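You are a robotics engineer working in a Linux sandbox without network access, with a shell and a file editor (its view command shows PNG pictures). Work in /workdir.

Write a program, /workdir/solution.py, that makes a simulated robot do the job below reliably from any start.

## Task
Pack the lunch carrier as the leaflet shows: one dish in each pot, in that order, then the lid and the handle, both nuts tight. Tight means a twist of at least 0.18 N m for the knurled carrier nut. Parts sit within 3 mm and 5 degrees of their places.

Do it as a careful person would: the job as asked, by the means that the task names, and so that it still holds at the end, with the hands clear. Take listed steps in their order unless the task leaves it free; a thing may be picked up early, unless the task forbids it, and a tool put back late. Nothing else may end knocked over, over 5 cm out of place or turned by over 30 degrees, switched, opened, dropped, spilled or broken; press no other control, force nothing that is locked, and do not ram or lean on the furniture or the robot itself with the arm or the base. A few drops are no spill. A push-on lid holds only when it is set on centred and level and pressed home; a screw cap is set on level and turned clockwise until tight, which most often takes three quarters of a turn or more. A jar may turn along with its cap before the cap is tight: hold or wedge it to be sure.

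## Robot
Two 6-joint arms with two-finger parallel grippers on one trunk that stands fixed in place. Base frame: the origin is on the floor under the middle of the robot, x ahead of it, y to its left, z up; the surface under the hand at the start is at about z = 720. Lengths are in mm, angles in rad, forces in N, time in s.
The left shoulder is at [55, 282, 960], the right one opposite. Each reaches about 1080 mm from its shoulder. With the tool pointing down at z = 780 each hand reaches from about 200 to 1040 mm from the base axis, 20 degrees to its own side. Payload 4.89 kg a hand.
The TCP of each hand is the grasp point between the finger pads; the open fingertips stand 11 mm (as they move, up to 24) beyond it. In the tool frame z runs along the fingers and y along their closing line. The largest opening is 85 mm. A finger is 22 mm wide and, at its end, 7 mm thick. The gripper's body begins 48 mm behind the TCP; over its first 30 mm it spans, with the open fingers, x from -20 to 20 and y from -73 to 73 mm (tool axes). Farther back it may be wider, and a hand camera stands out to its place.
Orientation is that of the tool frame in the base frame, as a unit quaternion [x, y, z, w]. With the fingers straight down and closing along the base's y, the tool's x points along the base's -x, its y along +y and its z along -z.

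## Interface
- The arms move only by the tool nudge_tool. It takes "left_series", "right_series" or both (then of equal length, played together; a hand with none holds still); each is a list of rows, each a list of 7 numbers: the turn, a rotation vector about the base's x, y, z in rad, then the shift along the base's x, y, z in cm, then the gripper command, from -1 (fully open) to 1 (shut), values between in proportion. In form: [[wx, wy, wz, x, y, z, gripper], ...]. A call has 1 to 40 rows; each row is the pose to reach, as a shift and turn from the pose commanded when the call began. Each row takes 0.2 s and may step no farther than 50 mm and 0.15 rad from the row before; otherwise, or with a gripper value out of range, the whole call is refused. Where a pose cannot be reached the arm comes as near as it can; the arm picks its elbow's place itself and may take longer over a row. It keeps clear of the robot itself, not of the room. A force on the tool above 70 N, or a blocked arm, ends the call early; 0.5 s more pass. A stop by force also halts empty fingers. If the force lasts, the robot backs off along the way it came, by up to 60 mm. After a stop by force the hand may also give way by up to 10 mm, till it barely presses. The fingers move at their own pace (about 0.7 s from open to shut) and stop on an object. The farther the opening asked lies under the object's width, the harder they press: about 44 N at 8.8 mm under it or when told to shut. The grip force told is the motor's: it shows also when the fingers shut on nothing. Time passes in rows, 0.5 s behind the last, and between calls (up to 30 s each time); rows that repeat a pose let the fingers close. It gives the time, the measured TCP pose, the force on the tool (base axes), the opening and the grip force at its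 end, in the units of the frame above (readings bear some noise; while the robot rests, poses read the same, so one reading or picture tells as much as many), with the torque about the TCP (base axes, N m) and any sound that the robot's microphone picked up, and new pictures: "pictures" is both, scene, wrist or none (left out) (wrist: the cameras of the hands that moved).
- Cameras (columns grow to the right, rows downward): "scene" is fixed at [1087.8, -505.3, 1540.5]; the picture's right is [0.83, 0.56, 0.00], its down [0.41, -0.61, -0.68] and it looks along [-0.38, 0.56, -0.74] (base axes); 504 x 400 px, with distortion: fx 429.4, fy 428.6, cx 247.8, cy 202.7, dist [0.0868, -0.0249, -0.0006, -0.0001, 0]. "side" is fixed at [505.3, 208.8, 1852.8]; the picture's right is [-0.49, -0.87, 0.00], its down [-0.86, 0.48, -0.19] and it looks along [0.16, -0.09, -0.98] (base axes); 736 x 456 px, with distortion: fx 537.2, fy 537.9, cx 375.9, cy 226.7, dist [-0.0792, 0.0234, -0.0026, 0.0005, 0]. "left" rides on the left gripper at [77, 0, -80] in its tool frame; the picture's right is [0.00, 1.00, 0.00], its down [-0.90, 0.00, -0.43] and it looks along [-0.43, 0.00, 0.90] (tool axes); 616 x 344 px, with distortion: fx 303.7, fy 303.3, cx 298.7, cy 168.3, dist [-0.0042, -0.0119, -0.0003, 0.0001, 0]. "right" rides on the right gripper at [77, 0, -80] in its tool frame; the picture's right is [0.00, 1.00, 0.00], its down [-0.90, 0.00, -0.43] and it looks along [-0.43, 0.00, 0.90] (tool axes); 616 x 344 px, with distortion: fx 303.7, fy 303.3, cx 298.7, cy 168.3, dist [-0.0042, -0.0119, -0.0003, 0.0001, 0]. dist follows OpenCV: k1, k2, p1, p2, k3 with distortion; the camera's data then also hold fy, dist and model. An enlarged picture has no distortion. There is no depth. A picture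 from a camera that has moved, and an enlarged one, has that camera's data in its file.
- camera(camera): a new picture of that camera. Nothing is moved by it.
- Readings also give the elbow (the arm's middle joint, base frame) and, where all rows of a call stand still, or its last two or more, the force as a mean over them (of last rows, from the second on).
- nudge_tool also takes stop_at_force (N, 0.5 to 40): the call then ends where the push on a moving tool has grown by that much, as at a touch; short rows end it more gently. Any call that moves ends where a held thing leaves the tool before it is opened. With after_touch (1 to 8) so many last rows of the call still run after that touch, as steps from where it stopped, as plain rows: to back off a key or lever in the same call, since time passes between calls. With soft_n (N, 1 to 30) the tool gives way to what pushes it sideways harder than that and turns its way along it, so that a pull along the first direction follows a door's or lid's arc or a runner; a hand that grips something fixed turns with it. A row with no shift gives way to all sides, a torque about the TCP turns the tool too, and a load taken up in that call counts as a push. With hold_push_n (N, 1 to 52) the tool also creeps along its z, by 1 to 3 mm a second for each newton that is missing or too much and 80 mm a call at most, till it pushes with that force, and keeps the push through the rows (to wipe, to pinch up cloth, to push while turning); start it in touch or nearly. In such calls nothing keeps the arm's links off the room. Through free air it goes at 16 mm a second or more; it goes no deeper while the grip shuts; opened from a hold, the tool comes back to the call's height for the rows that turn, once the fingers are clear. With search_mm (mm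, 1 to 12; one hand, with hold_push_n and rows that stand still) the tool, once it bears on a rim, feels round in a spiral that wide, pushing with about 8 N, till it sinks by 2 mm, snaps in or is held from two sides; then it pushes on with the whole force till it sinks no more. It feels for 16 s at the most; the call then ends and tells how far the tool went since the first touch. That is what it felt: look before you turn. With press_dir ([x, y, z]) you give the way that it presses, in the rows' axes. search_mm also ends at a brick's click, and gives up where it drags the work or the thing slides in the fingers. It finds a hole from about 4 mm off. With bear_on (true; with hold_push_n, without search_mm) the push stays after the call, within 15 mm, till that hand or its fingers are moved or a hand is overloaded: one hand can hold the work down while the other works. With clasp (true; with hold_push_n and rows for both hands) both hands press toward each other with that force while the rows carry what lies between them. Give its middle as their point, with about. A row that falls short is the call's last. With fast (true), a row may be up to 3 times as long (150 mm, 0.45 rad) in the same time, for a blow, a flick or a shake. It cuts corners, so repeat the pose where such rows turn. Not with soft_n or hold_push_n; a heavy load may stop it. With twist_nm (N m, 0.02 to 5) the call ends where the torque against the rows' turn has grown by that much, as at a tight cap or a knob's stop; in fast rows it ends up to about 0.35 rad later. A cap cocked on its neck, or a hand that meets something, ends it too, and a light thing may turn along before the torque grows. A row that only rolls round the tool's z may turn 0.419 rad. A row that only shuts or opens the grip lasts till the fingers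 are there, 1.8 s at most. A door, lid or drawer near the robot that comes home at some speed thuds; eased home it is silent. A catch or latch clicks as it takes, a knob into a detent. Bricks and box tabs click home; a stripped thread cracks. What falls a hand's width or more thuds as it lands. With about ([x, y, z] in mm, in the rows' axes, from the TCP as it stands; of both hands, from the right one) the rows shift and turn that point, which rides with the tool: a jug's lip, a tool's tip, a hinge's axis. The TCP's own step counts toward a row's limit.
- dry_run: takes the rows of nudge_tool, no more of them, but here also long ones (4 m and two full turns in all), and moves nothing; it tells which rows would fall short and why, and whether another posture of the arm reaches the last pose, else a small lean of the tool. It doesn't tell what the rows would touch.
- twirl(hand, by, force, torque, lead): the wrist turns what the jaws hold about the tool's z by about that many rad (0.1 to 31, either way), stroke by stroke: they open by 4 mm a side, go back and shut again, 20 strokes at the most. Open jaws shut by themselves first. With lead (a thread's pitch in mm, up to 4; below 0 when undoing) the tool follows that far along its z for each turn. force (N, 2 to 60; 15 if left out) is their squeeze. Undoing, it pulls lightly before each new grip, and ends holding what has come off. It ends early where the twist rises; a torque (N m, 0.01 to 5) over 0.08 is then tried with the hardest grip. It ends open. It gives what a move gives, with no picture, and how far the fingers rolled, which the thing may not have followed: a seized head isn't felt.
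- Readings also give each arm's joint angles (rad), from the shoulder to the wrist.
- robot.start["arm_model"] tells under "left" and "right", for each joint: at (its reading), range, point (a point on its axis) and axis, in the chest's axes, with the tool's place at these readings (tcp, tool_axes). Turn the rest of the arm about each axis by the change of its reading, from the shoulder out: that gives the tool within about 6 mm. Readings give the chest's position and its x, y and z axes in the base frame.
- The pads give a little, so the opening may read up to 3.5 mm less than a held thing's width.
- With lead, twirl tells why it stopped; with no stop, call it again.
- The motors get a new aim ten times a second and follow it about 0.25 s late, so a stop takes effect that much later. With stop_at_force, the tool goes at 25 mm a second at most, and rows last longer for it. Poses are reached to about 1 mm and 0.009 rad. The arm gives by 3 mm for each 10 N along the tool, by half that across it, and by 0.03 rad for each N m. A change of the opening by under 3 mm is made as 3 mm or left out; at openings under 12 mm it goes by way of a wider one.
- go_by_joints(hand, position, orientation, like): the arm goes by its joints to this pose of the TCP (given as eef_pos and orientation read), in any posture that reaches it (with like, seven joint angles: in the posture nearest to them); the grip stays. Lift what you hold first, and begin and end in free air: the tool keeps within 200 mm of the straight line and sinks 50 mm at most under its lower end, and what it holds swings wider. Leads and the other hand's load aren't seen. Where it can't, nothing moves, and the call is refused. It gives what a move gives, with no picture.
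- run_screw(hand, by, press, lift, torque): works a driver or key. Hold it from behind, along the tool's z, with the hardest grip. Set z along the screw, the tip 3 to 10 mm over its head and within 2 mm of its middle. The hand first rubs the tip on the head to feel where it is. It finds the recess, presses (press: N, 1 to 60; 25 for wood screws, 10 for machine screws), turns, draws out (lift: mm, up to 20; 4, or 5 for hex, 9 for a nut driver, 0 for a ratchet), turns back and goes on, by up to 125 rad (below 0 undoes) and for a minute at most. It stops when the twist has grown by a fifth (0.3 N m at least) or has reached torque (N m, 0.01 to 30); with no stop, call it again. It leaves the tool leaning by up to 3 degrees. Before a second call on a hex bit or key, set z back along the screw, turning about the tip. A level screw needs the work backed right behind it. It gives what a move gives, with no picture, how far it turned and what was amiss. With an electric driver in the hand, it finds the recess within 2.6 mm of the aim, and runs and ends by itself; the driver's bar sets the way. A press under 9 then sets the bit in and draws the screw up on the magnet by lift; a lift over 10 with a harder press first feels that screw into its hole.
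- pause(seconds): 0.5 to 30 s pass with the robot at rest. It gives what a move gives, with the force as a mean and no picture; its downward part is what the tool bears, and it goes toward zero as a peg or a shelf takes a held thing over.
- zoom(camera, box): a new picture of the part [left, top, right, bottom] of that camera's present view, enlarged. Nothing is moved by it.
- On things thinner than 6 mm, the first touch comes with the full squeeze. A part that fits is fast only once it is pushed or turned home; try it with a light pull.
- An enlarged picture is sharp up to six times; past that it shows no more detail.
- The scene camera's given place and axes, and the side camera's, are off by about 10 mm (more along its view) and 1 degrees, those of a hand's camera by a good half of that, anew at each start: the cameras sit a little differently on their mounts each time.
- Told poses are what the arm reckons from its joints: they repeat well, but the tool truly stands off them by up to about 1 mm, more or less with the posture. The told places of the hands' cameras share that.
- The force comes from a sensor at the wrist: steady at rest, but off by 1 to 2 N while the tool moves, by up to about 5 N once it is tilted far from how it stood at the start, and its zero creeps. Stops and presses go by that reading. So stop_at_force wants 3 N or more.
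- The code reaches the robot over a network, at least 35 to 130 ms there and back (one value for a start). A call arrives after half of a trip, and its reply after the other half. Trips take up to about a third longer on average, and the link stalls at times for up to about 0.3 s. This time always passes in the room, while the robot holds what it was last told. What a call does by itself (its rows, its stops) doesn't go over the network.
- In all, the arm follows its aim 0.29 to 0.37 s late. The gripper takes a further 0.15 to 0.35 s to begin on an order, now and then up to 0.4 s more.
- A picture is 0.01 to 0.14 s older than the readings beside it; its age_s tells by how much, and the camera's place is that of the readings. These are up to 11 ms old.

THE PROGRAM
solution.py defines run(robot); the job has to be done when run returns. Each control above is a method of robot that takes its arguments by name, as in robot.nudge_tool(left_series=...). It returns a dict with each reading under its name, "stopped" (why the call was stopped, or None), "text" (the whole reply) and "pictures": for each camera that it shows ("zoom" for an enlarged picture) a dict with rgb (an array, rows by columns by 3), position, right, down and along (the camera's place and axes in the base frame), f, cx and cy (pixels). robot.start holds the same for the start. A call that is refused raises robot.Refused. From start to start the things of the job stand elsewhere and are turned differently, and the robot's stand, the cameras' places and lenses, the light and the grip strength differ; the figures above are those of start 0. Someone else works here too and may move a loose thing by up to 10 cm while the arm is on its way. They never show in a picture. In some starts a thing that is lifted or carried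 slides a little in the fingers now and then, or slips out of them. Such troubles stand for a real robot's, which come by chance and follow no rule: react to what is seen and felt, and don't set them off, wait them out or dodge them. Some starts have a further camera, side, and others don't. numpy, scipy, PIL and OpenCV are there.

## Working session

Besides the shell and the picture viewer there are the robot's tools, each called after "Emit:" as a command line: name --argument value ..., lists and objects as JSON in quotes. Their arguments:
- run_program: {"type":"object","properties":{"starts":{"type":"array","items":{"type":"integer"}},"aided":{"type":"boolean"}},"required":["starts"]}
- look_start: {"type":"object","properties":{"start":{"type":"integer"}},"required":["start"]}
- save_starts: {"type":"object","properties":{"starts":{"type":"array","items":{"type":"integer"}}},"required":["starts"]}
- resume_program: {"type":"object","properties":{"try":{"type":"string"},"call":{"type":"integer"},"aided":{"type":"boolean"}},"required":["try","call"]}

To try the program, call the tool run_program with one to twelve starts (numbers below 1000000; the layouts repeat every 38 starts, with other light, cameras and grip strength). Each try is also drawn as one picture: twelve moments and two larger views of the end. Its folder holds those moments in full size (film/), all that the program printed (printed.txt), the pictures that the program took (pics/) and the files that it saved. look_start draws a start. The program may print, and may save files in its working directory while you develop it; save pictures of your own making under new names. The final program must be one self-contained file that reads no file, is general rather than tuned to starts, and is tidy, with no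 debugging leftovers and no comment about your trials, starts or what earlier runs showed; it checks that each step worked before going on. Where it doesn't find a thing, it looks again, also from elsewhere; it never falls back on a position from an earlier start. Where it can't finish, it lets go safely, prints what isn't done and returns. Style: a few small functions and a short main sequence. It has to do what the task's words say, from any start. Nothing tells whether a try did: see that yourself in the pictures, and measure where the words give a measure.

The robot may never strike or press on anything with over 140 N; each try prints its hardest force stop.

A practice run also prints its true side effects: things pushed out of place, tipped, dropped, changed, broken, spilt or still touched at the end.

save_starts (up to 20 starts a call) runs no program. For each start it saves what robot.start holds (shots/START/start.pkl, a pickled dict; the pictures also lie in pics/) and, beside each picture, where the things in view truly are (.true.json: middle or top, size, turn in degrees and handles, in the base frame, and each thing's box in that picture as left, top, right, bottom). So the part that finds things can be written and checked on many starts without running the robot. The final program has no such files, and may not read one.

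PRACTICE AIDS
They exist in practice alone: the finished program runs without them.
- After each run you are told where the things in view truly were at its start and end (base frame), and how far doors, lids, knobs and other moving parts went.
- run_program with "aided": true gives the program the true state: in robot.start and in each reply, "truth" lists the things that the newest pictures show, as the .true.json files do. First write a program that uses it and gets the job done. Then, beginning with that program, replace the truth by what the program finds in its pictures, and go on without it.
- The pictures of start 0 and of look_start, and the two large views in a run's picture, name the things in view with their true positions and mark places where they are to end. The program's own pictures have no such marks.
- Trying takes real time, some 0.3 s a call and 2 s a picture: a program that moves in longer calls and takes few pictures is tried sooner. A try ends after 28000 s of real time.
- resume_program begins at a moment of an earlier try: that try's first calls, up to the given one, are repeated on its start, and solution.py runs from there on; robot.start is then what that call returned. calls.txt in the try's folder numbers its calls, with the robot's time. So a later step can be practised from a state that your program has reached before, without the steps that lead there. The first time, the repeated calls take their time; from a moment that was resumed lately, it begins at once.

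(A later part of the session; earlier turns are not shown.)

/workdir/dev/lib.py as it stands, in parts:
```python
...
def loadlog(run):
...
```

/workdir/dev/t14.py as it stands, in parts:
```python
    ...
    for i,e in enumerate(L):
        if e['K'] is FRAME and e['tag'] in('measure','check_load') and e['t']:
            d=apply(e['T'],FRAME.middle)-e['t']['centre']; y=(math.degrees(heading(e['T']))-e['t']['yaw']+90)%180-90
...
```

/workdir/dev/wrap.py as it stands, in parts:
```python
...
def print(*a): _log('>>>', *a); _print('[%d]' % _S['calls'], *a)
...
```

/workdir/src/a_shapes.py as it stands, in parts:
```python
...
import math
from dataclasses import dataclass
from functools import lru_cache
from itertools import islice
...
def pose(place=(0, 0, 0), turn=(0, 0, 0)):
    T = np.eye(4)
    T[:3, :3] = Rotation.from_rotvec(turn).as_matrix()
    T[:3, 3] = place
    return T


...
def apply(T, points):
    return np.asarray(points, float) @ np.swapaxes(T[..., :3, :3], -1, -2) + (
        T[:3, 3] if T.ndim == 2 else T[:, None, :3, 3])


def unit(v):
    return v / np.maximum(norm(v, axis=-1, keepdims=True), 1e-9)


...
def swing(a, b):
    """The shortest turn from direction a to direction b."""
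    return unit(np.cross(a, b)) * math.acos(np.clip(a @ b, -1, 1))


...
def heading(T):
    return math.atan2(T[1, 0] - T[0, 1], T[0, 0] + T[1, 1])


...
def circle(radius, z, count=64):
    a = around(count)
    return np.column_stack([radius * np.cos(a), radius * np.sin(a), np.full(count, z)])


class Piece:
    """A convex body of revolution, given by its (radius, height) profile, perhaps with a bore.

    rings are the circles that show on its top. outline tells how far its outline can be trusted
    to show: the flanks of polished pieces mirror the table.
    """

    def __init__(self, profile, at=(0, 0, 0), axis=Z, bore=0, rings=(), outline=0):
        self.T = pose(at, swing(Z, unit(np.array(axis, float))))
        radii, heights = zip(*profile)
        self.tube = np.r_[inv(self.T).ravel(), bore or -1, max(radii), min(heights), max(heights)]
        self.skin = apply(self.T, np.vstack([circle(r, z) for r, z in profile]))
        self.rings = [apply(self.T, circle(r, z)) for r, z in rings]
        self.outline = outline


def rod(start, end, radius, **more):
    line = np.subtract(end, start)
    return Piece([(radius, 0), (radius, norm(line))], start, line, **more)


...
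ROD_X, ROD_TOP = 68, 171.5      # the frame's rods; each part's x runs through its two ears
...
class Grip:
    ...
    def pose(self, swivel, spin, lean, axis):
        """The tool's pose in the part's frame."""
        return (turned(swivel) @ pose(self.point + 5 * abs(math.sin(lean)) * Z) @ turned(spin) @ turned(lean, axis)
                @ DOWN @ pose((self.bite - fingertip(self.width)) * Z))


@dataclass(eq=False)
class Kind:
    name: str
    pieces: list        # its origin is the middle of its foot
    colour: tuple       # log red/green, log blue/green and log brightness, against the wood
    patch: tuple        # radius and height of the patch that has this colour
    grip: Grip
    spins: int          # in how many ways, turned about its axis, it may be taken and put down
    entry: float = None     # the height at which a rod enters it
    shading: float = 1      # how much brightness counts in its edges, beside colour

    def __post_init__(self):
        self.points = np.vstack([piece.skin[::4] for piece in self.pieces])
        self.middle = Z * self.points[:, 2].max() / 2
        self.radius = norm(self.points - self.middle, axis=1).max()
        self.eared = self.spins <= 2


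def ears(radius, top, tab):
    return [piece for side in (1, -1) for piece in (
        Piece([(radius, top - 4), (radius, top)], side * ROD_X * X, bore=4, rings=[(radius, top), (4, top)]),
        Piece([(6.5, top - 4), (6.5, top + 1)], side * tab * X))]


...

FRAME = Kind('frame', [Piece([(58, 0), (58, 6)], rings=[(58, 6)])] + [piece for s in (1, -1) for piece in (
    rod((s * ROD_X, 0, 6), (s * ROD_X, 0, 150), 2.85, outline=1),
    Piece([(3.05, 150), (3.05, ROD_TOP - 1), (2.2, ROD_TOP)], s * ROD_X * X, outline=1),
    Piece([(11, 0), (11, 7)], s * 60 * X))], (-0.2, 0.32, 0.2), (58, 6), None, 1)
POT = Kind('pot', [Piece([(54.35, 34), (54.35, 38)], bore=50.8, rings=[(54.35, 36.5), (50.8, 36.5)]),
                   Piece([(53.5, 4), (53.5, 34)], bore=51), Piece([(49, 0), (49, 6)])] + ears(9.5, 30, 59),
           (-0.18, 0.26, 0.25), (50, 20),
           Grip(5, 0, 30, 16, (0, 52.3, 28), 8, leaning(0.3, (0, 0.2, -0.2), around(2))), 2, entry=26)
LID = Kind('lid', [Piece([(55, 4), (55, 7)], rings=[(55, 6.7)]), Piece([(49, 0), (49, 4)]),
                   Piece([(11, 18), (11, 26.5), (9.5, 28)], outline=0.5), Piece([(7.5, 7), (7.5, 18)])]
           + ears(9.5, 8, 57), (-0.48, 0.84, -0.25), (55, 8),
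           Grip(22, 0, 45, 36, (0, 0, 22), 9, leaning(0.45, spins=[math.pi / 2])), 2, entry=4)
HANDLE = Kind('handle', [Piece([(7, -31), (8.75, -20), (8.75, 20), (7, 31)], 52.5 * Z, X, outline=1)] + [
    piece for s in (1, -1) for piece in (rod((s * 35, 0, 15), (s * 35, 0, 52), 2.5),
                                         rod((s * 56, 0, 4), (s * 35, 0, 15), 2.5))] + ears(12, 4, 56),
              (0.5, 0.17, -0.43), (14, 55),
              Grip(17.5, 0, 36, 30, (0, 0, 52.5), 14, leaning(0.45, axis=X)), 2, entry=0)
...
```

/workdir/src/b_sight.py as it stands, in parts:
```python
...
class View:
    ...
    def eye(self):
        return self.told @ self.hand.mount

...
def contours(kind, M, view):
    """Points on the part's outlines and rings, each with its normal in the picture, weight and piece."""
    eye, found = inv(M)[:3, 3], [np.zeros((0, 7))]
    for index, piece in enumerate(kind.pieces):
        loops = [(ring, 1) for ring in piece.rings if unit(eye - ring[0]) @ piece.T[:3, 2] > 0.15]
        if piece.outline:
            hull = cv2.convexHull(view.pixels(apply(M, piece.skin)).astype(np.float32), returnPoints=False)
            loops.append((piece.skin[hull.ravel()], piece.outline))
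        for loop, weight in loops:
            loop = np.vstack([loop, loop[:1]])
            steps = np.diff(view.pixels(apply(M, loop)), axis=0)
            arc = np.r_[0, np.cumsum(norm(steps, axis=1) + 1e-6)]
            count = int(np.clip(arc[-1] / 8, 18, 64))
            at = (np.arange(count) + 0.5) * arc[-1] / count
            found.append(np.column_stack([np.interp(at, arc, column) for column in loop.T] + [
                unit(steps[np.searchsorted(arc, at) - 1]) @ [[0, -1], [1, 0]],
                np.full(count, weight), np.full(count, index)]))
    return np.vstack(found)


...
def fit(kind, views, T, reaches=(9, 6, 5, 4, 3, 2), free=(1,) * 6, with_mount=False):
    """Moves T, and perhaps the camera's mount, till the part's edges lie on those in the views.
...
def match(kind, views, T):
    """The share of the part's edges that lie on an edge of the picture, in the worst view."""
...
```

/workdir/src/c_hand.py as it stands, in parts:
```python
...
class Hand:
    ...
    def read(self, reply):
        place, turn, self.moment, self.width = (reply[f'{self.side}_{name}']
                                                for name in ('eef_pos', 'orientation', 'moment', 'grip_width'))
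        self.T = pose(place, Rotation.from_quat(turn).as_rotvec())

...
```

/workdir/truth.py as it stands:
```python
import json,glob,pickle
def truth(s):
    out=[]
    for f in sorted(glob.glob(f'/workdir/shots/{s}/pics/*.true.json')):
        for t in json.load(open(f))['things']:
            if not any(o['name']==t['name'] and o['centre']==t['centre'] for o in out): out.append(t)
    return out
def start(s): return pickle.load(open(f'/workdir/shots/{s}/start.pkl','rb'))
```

View /tmp/a.png

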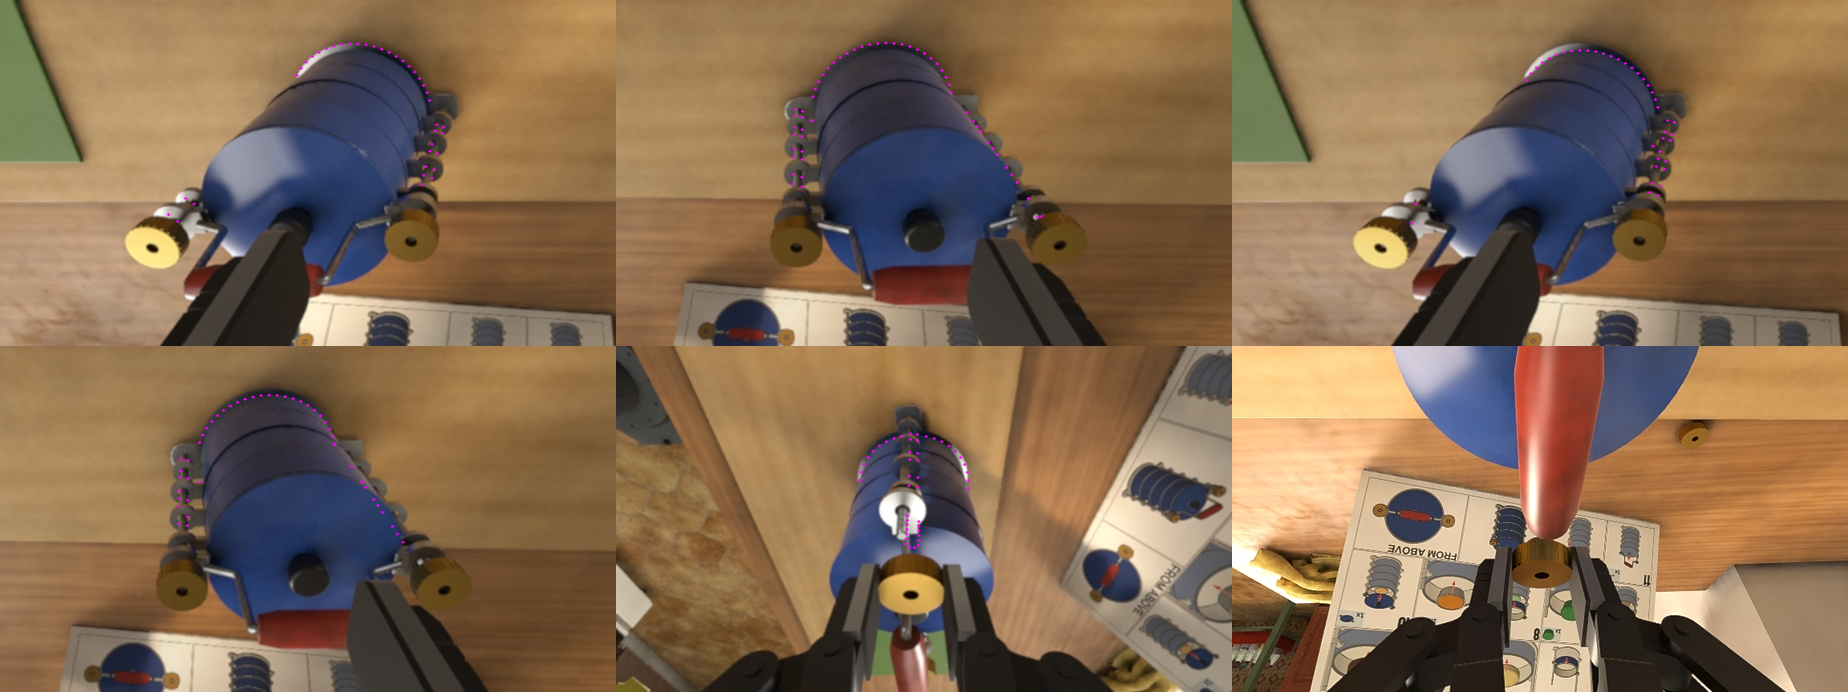

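```bash
cd /workdir && python - <<'EOF'
def sub(p,*pairs):
    s=open(p).read()
    for a,b in pairs:
        assert s.count(a)==1,(p,a,s.count(a)); s=s.replace(a,b)
    open(p,'w').write(s)
sub('src/a_shapes.py',
("from dataclasses import dataclass\n","from dataclasses import dataclass, replace\n"),
('''class Piece:
    """A convex body of revolution, given by its (radius, height) profile, perhaps with a bore.

    rings are the circles that show on its top. outline tells how far its outline can be trusted
    to show: the flanks of polished pieces mirror the table.
    """

    def __init__(self, profile, at=(0, 0, 0), axis=Z, bore=0, rings=(), outline=0):
        self.T = pose(at, swing(Z, unit(np.array(axis, float))))
        radii, heights = zip(*profile)
        self.tube = np.r_[inv(self.T).ravel(), bore or -1, max(radii), min(heights), max(heights)]
        self.skin = apply(self.T, np.vstack([circle(r, z) for r, z in profile]))
        self.rings = [apply(self.T, circle(r, z)) for r, z in rings]
        self.outline = outline


def rod(start, end, radius, **more):
    line = np.subtract(end, start)
    return Piece([(radius, 0), (radius, norm(line))], start, line, **more)
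''','''@dataclass(eq=False)
class Piece:
    """A convex body of revolution, perhaps with a bore."""
    profile: list       # (radius, height) pairs
    T: np.ndarray = None
    bore: float = -1
    rings: list = ()    # (radius, height) of the circles that show on its top
    outline: float = 0  # how far its outline can be trusted to show: polished flanks mirror the table
    weight: float = 1   # of its edges in a fit

    def __post_init__(self):
        self.T = pose() if self.T is None else self.T
        radii, heights = zip(*self.profile)
        self.tube = np.r_[inv(self.T).ravel(), self.bore, max(radii), min(heights), max(heights)]
        self.skin = apply(self.T, np.vstack([circle(r, z) for r, z in self.profile]))
        self.loops = [apply(self.T, circle(r, z)) for r, z in self.rings]


def rod(start, end, radius, **more):
    line = np.subtract(end, start)
    return Piece([(radius, 0), (radius, norm(line))], pose(start, swing(Z, unit(line))), **more)
'''),
("Piece([(radius, top - 4), (radius, top)], side * ROD_X * X, bore=4,","Piece([(radius, top - 4), (radius, top)], pose(side * ROD_X * X), bore=4,"),
("Piece([(6.5, top - 4), (6.5, top + 1)], side * tab * X))]","Piece([(6.5, top - 4), (6.5, top + 1)], pose(side * tab * X)))]"),
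('''FRAME = Kind('frame', [Piece([(58, 0), (58, 6)], rings=[(58, 6)])] + [piece for s in (1, -1) for piece in (
    rod((s * ROD_X, 0, 6), (s * ROD_X, 0, 150), 2.85, outline=1),
    Piece([(3.05, 150), (3.05, ROD_TOP - 1), (2.2, ROD_TOP)], s * ROD_X * X, outline=1),
    Piece([(11, 0), (11, 7)], s * 60 * X))], (-0.2, 0.32, 0.2), (58, 6), None, 1)
''','''THREADS = [Piece([(3.05, 150), (3.05, ROD_TOP - 1), (2.2, ROD_TOP)], pose(s * ROD_X * X), outline=1) for s in (1, -1)]
FRAME = Kind('frame', [Piece([(58, 0), (58, 6)], rings=[(58, 6)])] + THREADS + [
    piece for s in (1, -1) for piece in (rod((s * ROD_X, 0, 6), (s * ROD_X, 0, 150), 2.85, outline=1),
                                         Piece([(11, 0), (11, 7)], pose(s * 60 * X)))],
             (-0.2, 0.32, 0.2), (58, 6), None, 1)
'''),
("[Piece([(7, -31), (8.75, -20), (8.75, 20), (7, 31)], 52.5 * Z, X, outline=1)]","[Piece([(7, -31), (8.75, -20), (8.75, 20), (7, 31)], pose(52.5 * Z, swing(Z, X)), outline=1)]"),
)
sub('src/b_sight.py',
("loops = [(ring, 1) for ring in piece.rings if","loops = [(ring, 1) for ring in piece.loops if"),
("np.full(count, weight), np.full","np.full(count, weight * piece.weight), np.full"))
EOF
cat > dev/t15.py <<'EOF'
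from lib import *
import re
SEATS=[(POT,6),(POT,40),(POT,74),(POT,108),(LID,142),(HANDLE,150)]
W=float(sys.argv[1]); TIPS=replace(FRAME,pieces=THREADS)
def err(T,t): return np.r_[apply(T,FRAME.middle)-t['centre'],(math.degrees(heading(T))-t['yaw']+90)%180-90]
R={}
for r in sys.argv[2:]:
    rel=[int(l[1:5]) for l in open(f'/workdir/runs/{r}/log.txt') if re.search(r'release (pot|lid|handle) \[ *-?\d\.',l)]
    ns=set()
    for e in loadlog(r)[::-1]:
        if e['K'] is FRAME and e['tag'] in('measure','check_load') and e['t'] and e['n'] not in ns:
            ns.add(e['n']); k=min(sum(n<e['n'] for n in rel),6)
            if k==0 or (k==6 and e['n']%3 and e['n'] not in (864,872,885,654)): continue
            C=replace(FRAME,pieces=FRAME.pieces+[replace(p,T=pose(z*Z)@p.T,weight=W) for K,z in SEATS[:k] for p in K.pieces])
            v=e['get'](); hid=[x.hidden_by for x in v]
            for x in v:   # drop the stacked parts from the occluders
                c=np.array([inv(row[:16].reshape(4,4))[:3,3] for row in x.hidden_by]); loc=apply(inv(e['T']),c)
                own=(norm(loc[:,:2],axis=1)<75)&(loc[:,2]<(SEATS[k-1][1]+(30 if k<6 else 9)))|((k==6)&(abs(loc[:,0])<40)&(abs(loc[:,1])<6)&(loc[:,2]<206)); own[:12]=False
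                x.hidden_by=x.hidden_by[~own]
            t0=time.time(); one=len(v)==1
            T0=e['T'] if not one else R[r]@np.eye(4) if False else e['T']
            T=fit(C,v,T0,free=(0,0,1,1,1,not one)); q=match(C,v,T)
            for x,h in zip(v,hid): x.hidden_by=h
            U=fit(TIPS,v,T,(4,3,2,2),(0,0,0,1,1,0))
            print(r,e['n'],k,e['tag'][:5],'old %.2f'%e['score'],err(e['T'],e['t']),'new %.2f'%q,err(T,e['t']),'tips %.2f'%match(TIPS,v,U),(U-T)[:2,3],'%.1fs'%(time.time()-t0))
EOF
cd dev && python t15.py 0.3 015_start2 | tac
```

```text
015_start2 133 1 measu old 0.92 [-0.75  0.74  0.06  0.04] new 0.93 [-0.75  0.71 -0.37  0.03] tips 0.93 [ 0.27 -0.11] 0.1s
015_start2 142 1 measu old 0.90 [-1.2   0.11  1.98  0.46] new 0.91 [-1.2   0.07  1.84  0.45] tips 0.89 [-0.12  0.01] 0.1s
015_start2 159 1 measu old 0.93 [-1.09  0.23  1.43  0.41] new 0.91 [-1.07  0.18  1.22  0.42] tips 0.90 [-0.05  0.03] 0.1s
015_start2 167 1 measu old 0.93 [-1.2   0.23  1.81  0.35] new 0.93 [-1.2   0.18  1.6   0.35] tips 0.94 [-0.09  0.01] 0.1s
015_start2 175 1 measu old 0.90 [-1.13  0.26  1.85  0.48] new 0.89 [-1.12  0.21  1.73  0.47] tips 0.89 [-0.16 -0.02] 0.1s
015_start2 183 1 measu old 0.92 [-1.2   0.14  1.65  0.42] new 0.92 [-1.2   0.11  1.48  0.4 ] tips 0.90 [-0.08  0.02] 0.1s
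015_start2 198 1 measu old 0.92 [-1.11  0.37  1.69  0.43] new 0.91 [-1.09  0.35  1.53  0.41] tips 0.93 [-0.11 -0.01] 0.1s
015_start2 206 1 measu old 0.92 [-1.19  0.43  1.76  0.42] new 0.91 [-1.19  0.38  1.61  0.42] tips 0.92 [-0.09  0.  ] 0.1s
015_start2 214 1 measu old 0.93 [-0.77  0.2   1.32  0.35] new 0.93 [-0.76  0.17  1.09  0.32] tips 0.93 [-0.05 -0.01] 0.1s
015_start2 222 1 measu old 0.94 [-1.22  0.32  1.69  0.35] new 0.94 [-1.21  0.29  1.44  0.34] tips 0.95 [-0.08 -0.01] 0.1s
015_start2 230 1 measu old 0.93 [-1.06  0.12  1.57  0.46] new 0.92 [-1.06  0.08  1.43  0.45] tips 0.91 [-0.07  0.02] 0.1s
015_start2 238 1 measu old 0.93 [-1.23  0.35  1.52  0.36] new 0.93 [-1.21  0.32  1.32  0.35] tips 0.94 [-0.1  0. ] 0.1s
015_start2 260 1 measu old 0.94 [-1.3   0.05  1.61  0.36] new 0.93 [-1.29  0.01  1.44  0.34] tips 0.92 [-0.08  0.  ] 0.1s
015_start2 268 1 measu old 0.93 [-0.89  0.23  1.44  0.37] new 0.92 [-0.88  0.19  1.27  0.37] tips 0.93 [-0.07 -0.02] 0.1s
015_start2 290 1 measu old 0.95 [-1.07  0.29  1.44  0.41] new 0.94 [-1.07  0.25  1.23  0.41] tips 0.92 [-0.05  0.03] 0.1s
015_start2 298 1 measu old 0.93 [-0.8   0.37  1.11  0.5 ] new 0.91 [-0.8   0.33  0.97  0.49] tips 0.90 [-0.02  0.  ] 0.1s
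015_start2 314 1 check old 0.91 [-0.93  0.09  1.11  0.5 ] new 0.94 [-0.79  0.09  1.11  0.07] tips 0.96 [ 0.07 -0.04] 0.0s
015_start2 326 1 measu old 0.94 [-0.97  0.27  1.32  0.38] new 0.93 [-0.98  0.23  1.06  0.39] tips 0.93 [-0.06  0.01] 0.1s
015_start2 335 1 measu old 0.92 [-0.52  0.81 -0.26  0.07] new 0.93 [-0.52  0.78 -0.73  0.06] tips 0.94 [ 0.33 -0.08] 0.1s
015_start2 351 1 check old 0.88 [-0.55  0.47 -0.26  0.07] new 0.91 [-0.76  0.48 -0.26 -0.25] tips 0.92 [0.04 0.09] 0.0s
015_start2 364 2 measu old 0.88 [-0.66  0.82  0.09  0.11] new 0.83 [-0.67  0.71 -0.7   0.09] tips 0.89 [ 0.36 -0.08] 0.1s
015_start2 373 2 measu old 0.91 [-1.18  0.12  1.8   0.38] new 0.84 [-1.25  0.03  1.16  0.39] tips 0.92 [0.01 0.05] 0.1s
015_start2 389 2 check old 0.89 [-1.19  0.36  1.8   0.38] new 0.77 [-1.12  0.32  1.8  -0.45] tips 0.93 [ 0.11 -0.02] 0.0s
015_start2 401 2 measu old 0.92 [-1.02  0.23  1.59  0.43] new 0.83 [-1.06  0.14  1.02  0.39] tips 0.90 [-0.02  0.08] 0.1s
015_start2 410 2 measu old 0.89 [-0.3   0.82 -0.27  0.05] new 0.84 [-0.3   0.69 -1.22  0.01] tips 0.86 [ 0.41 -0.04] 0.1s
015_start2 426 2 check old 0.96 [-0.49  0.93 -0.27  0.05] new 0.86 [-0.69  0.75 -0.27 -0.1 ] tips 0.97 [ 0.15 -0.04] 0.0s
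015_start2 439 3 measu old 0.87 [-0.7   0.79  0.21  0.01] new 0.85 [-0.62  0.79 -0.26  0.02] tips 0.91 [ 0.09 -0.12] 0.1s
015_start2 448 3 measu old 0.91 [-1.08  0.3   1.28  0.58] new 0.85 [-1.08  0.3   1.02  0.51] tips 0.89 [-0.12 -0.01] 0.1s
015_start2 464 3 check old 0.90 [-1.09  0.13  1.28  0.58] new 0.87 [-0.85  0.14  1.28  0.  ] tips 0.98 [-0.01 -0.04] 0.1s
015_start2 476 3 measu old 0.90 [-1.2   0.31  1.52  0.47] new 0.86 [-1.22  0.3   1.19  0.41] tips 0.89 [-0.08 -0.  ] 0.1s
015_start2 485 3 measu old 0.86 [-0.66  0.85  0.3   0.1 ] new 0.85 [-0.58  0.85 -0.17  0.09] tips 0.95 [ 0.23 -0.1 ] 0.1s
015_start2 500 3 check old 0.94 [-0.74  0.41  0.3   0.1 ] new 0.87 [-0.71  0.33  0.3  -0.03] tips 0.94 [-0.01 -0.01] 0.0s
015_start2 513 4 measu old 0.87 [-0.61  0.63  0.11  0.15] new 0.81 [-0.68  0.64 -0.84 -0.04] tips 0.85 [ 0.5  -0.07] 0.1s
015_start2 522 4 measu old 0.92 [-1.27  0.17  1.67  0.46] new 0.84 [-1.51  0.2   0.94  0.32] tips 0.88 [0.11 0.05] 0.1s
015_start2 537 4 measu old 0.91 [-1.15  0.17  1.77  0.56] new 0.84 [-1.37  0.21  0.95  0.36] tips 0.85 [0.04 0.03] 0.1s
015_start2 545 4 measu old 0.91 [-1.11  0.26  1.52  0.46] new 0.85 [-1.32  0.3   0.69  0.27] tips 0.89 [0.17 0.03] 0.1s
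015_start2 561 4 check old 0.94 [-1.1   0.11  1.5   0.48] new 0.78 [-1.54  0.01  1.5   0.44] tips 0.94 [0.49 0.15] 0.1s
015_start2 573 4 measu old 0.89 [-1.29  0.33  1.63  0.52] new 0.82 [-1.5   0.32  0.97  0.34] tips 0.82 [0.02 0.03] 0.1s
015_start2 581 4 measu old 0.91 [-1.43  0.11  1.64  0.53] new 0.83 [-1.63  0.13  0.92  0.34] tips 0.82 [0.06 0.09] 0.1s
015_start2 597 4 check old 0.89 [-1.11 -0.12  1.63  0.53] new 0.80 [-1.59 -0.01  1.63  0.24] tips 0.91 [0.34 0.02] 0.1s
015_start2 610 5 measu old 0.87 [-1.22  0.26  1.61  0.49] new 0.81 [-1.37  0.18  1.24  0.36] tips 0.90 [-0.04  0.11] 0.1s
015_start2 618 5 measu old 0.88 [-1.06  0.15  1.26  0.39] new 0.84 [-1.15 -0.01  0.74  0.38] tips 0.95 [0.08 0.13] 0.1s
015_start2 633 5 check old 0.88 [-1.08 -0.35  1.26  0.38] new 0.82 [-1.12 -0.52  1.26  0.24] tips 0.88 [-0.02  0.05] 0.1s
015_start2 654 6 measu old 0.91 [-0.86  0.06  0.92  0.61] new 0.81 [-0.9   0.08  0.17  0.52] tips 0.92 [-0.01  0.03] 0.2s
015_start2 738 6 check old 0.86 [-0.24  0.96  0.56  0.11] new 0.78 [-0.83  0.88  0.56 -0.58] tips 0.81 [ 0.11 -0.03] 0.1s
015_start2 744 6 check old 0.89 [-0.26  1.06  0.56  0.11] new 0.76 [-0.77  0.89  0.56 -0.56] tips 0.80 [-0.02 -0.1 ] 0.1s
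015_start2 750 6 check old 0.88 [-0.34  0.99  0.56  0.11] new 0.75 [-0.74  0.96  0.56 -0.42] tips 0.77 [ 0.11 -0.08] 0.1s
015_start2 756 6 check old 0.82 [-0.55  0.67  0.56  0.11] new 0.71 [-0.89  0.69  0.56 -0.5 ] tips 0.90 [ 0.01 -0.12] 0.1s
015_start2 762 6 check old 0.85 [-0.58  0.73  0.56  0.11] new 0.71 [-0.69  0.73  0.56 -0.13] tips 0.75 [-0.16  0.04] 0.1s
015_start2 768 6 check old 0.85 [-0.73  0.43  0.56  0.11] new 0.72 [-0.95  0.61  0.56  0.17] tips 0.94 [ 0.09 -0.03] 0.1s
015_start2 864 6 measu old 0.85 [-1.18  0.74  0.49 -2.99] new 0.57 [-1.02  0.83  0.22 -2.22] tips 0.00 [0. 0.] 0.1s
015_start2 872 6 measu old 0.77 [-1.63  0.97  1.51 -4.21] new 0.55 [-1.26  1.04  0.54 -3.35] tips 0.00 [0. 0.] 0.1s
015_start2 885 6 check old 0.62 [ 0.34 -3.51  1.51 -3.21] new 0.59 [-0.27 -0.51  1.51 -4.46] tips 0.66 [-0.13  1.65] 0.1s
015_start2 891 6 check old 0.73 [ 0.65 -2.91  1.51 -3.21] new 0.64 [-0.5   0.38  1.51 -4.53] tips 0.72 [-0.25  0.16] 0.1s
015_start2 897 6 check old 0.74 [ 1.06 -1.93  1.51 -3.21] new 0.70 [-0.4   1.04  1.51 -4.79] tips 0.70 [-0.23  0.08] 0.1s
015_start2 918 6 check old 0.70 [ 1.   -1.5   1.51 -3.21] new 0.69 [-0.55  1.21  1.51 -4.67] tips 0.71 [-0.5 -1.2] 0.1s
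015_start2 933 6 measu old 0.72 [-1.    0.16  2.05 -1.48] new 0.72 [-1.18  0.28  1.25  0.08] tips 0.00 [0. 0.] 0.1s
015_start2 942 6 measu old 0.84 [-1.44  1.06  1.81 -2.14] new 0.64 [-0.8   1.02 -0.18 -0.94] tips 0.00 [0. 0.] 0.1s
015_start2 969 6 check old 0.67 [-1.83 -4.83  1.17 -1.62] new 0.54 [-2.42 -3.9   1.17 -2.03] tips 0.58 [ 0.34 -1.09] 0.1s
015_start2 975 6 check old 0.71 [-2.14 -4.78  1.17 -1.62] new 0.53 [-1.92 -3.19  1.17 -1.48] tips 0.62 [ 0.22 -1.24] 0.1s
015_start2 981 6 check old 0.68 [-2.08 -4.46  1.17 -1.62] new 0.52 [-2.49 -2.71  1.17 -1.88] tips 0.60 [ 0.13 -0.43] 0.1s
015_start2 987 6 check old 0.65 [-1.88 -4.55  1.17 -1.62] new 0.54 [-1.94 -2.4   1.17 -1.52] tips 0.58 [ 0.49 -2.35] 0.1s
015_start2 1008 6 measu old 0.83 [-1.51  0.55  2.1  -1.03] new 0.64 [-0.69  0.64 -0.52 -0.43] tips 0.00 [0. 0.] 0.1s
```

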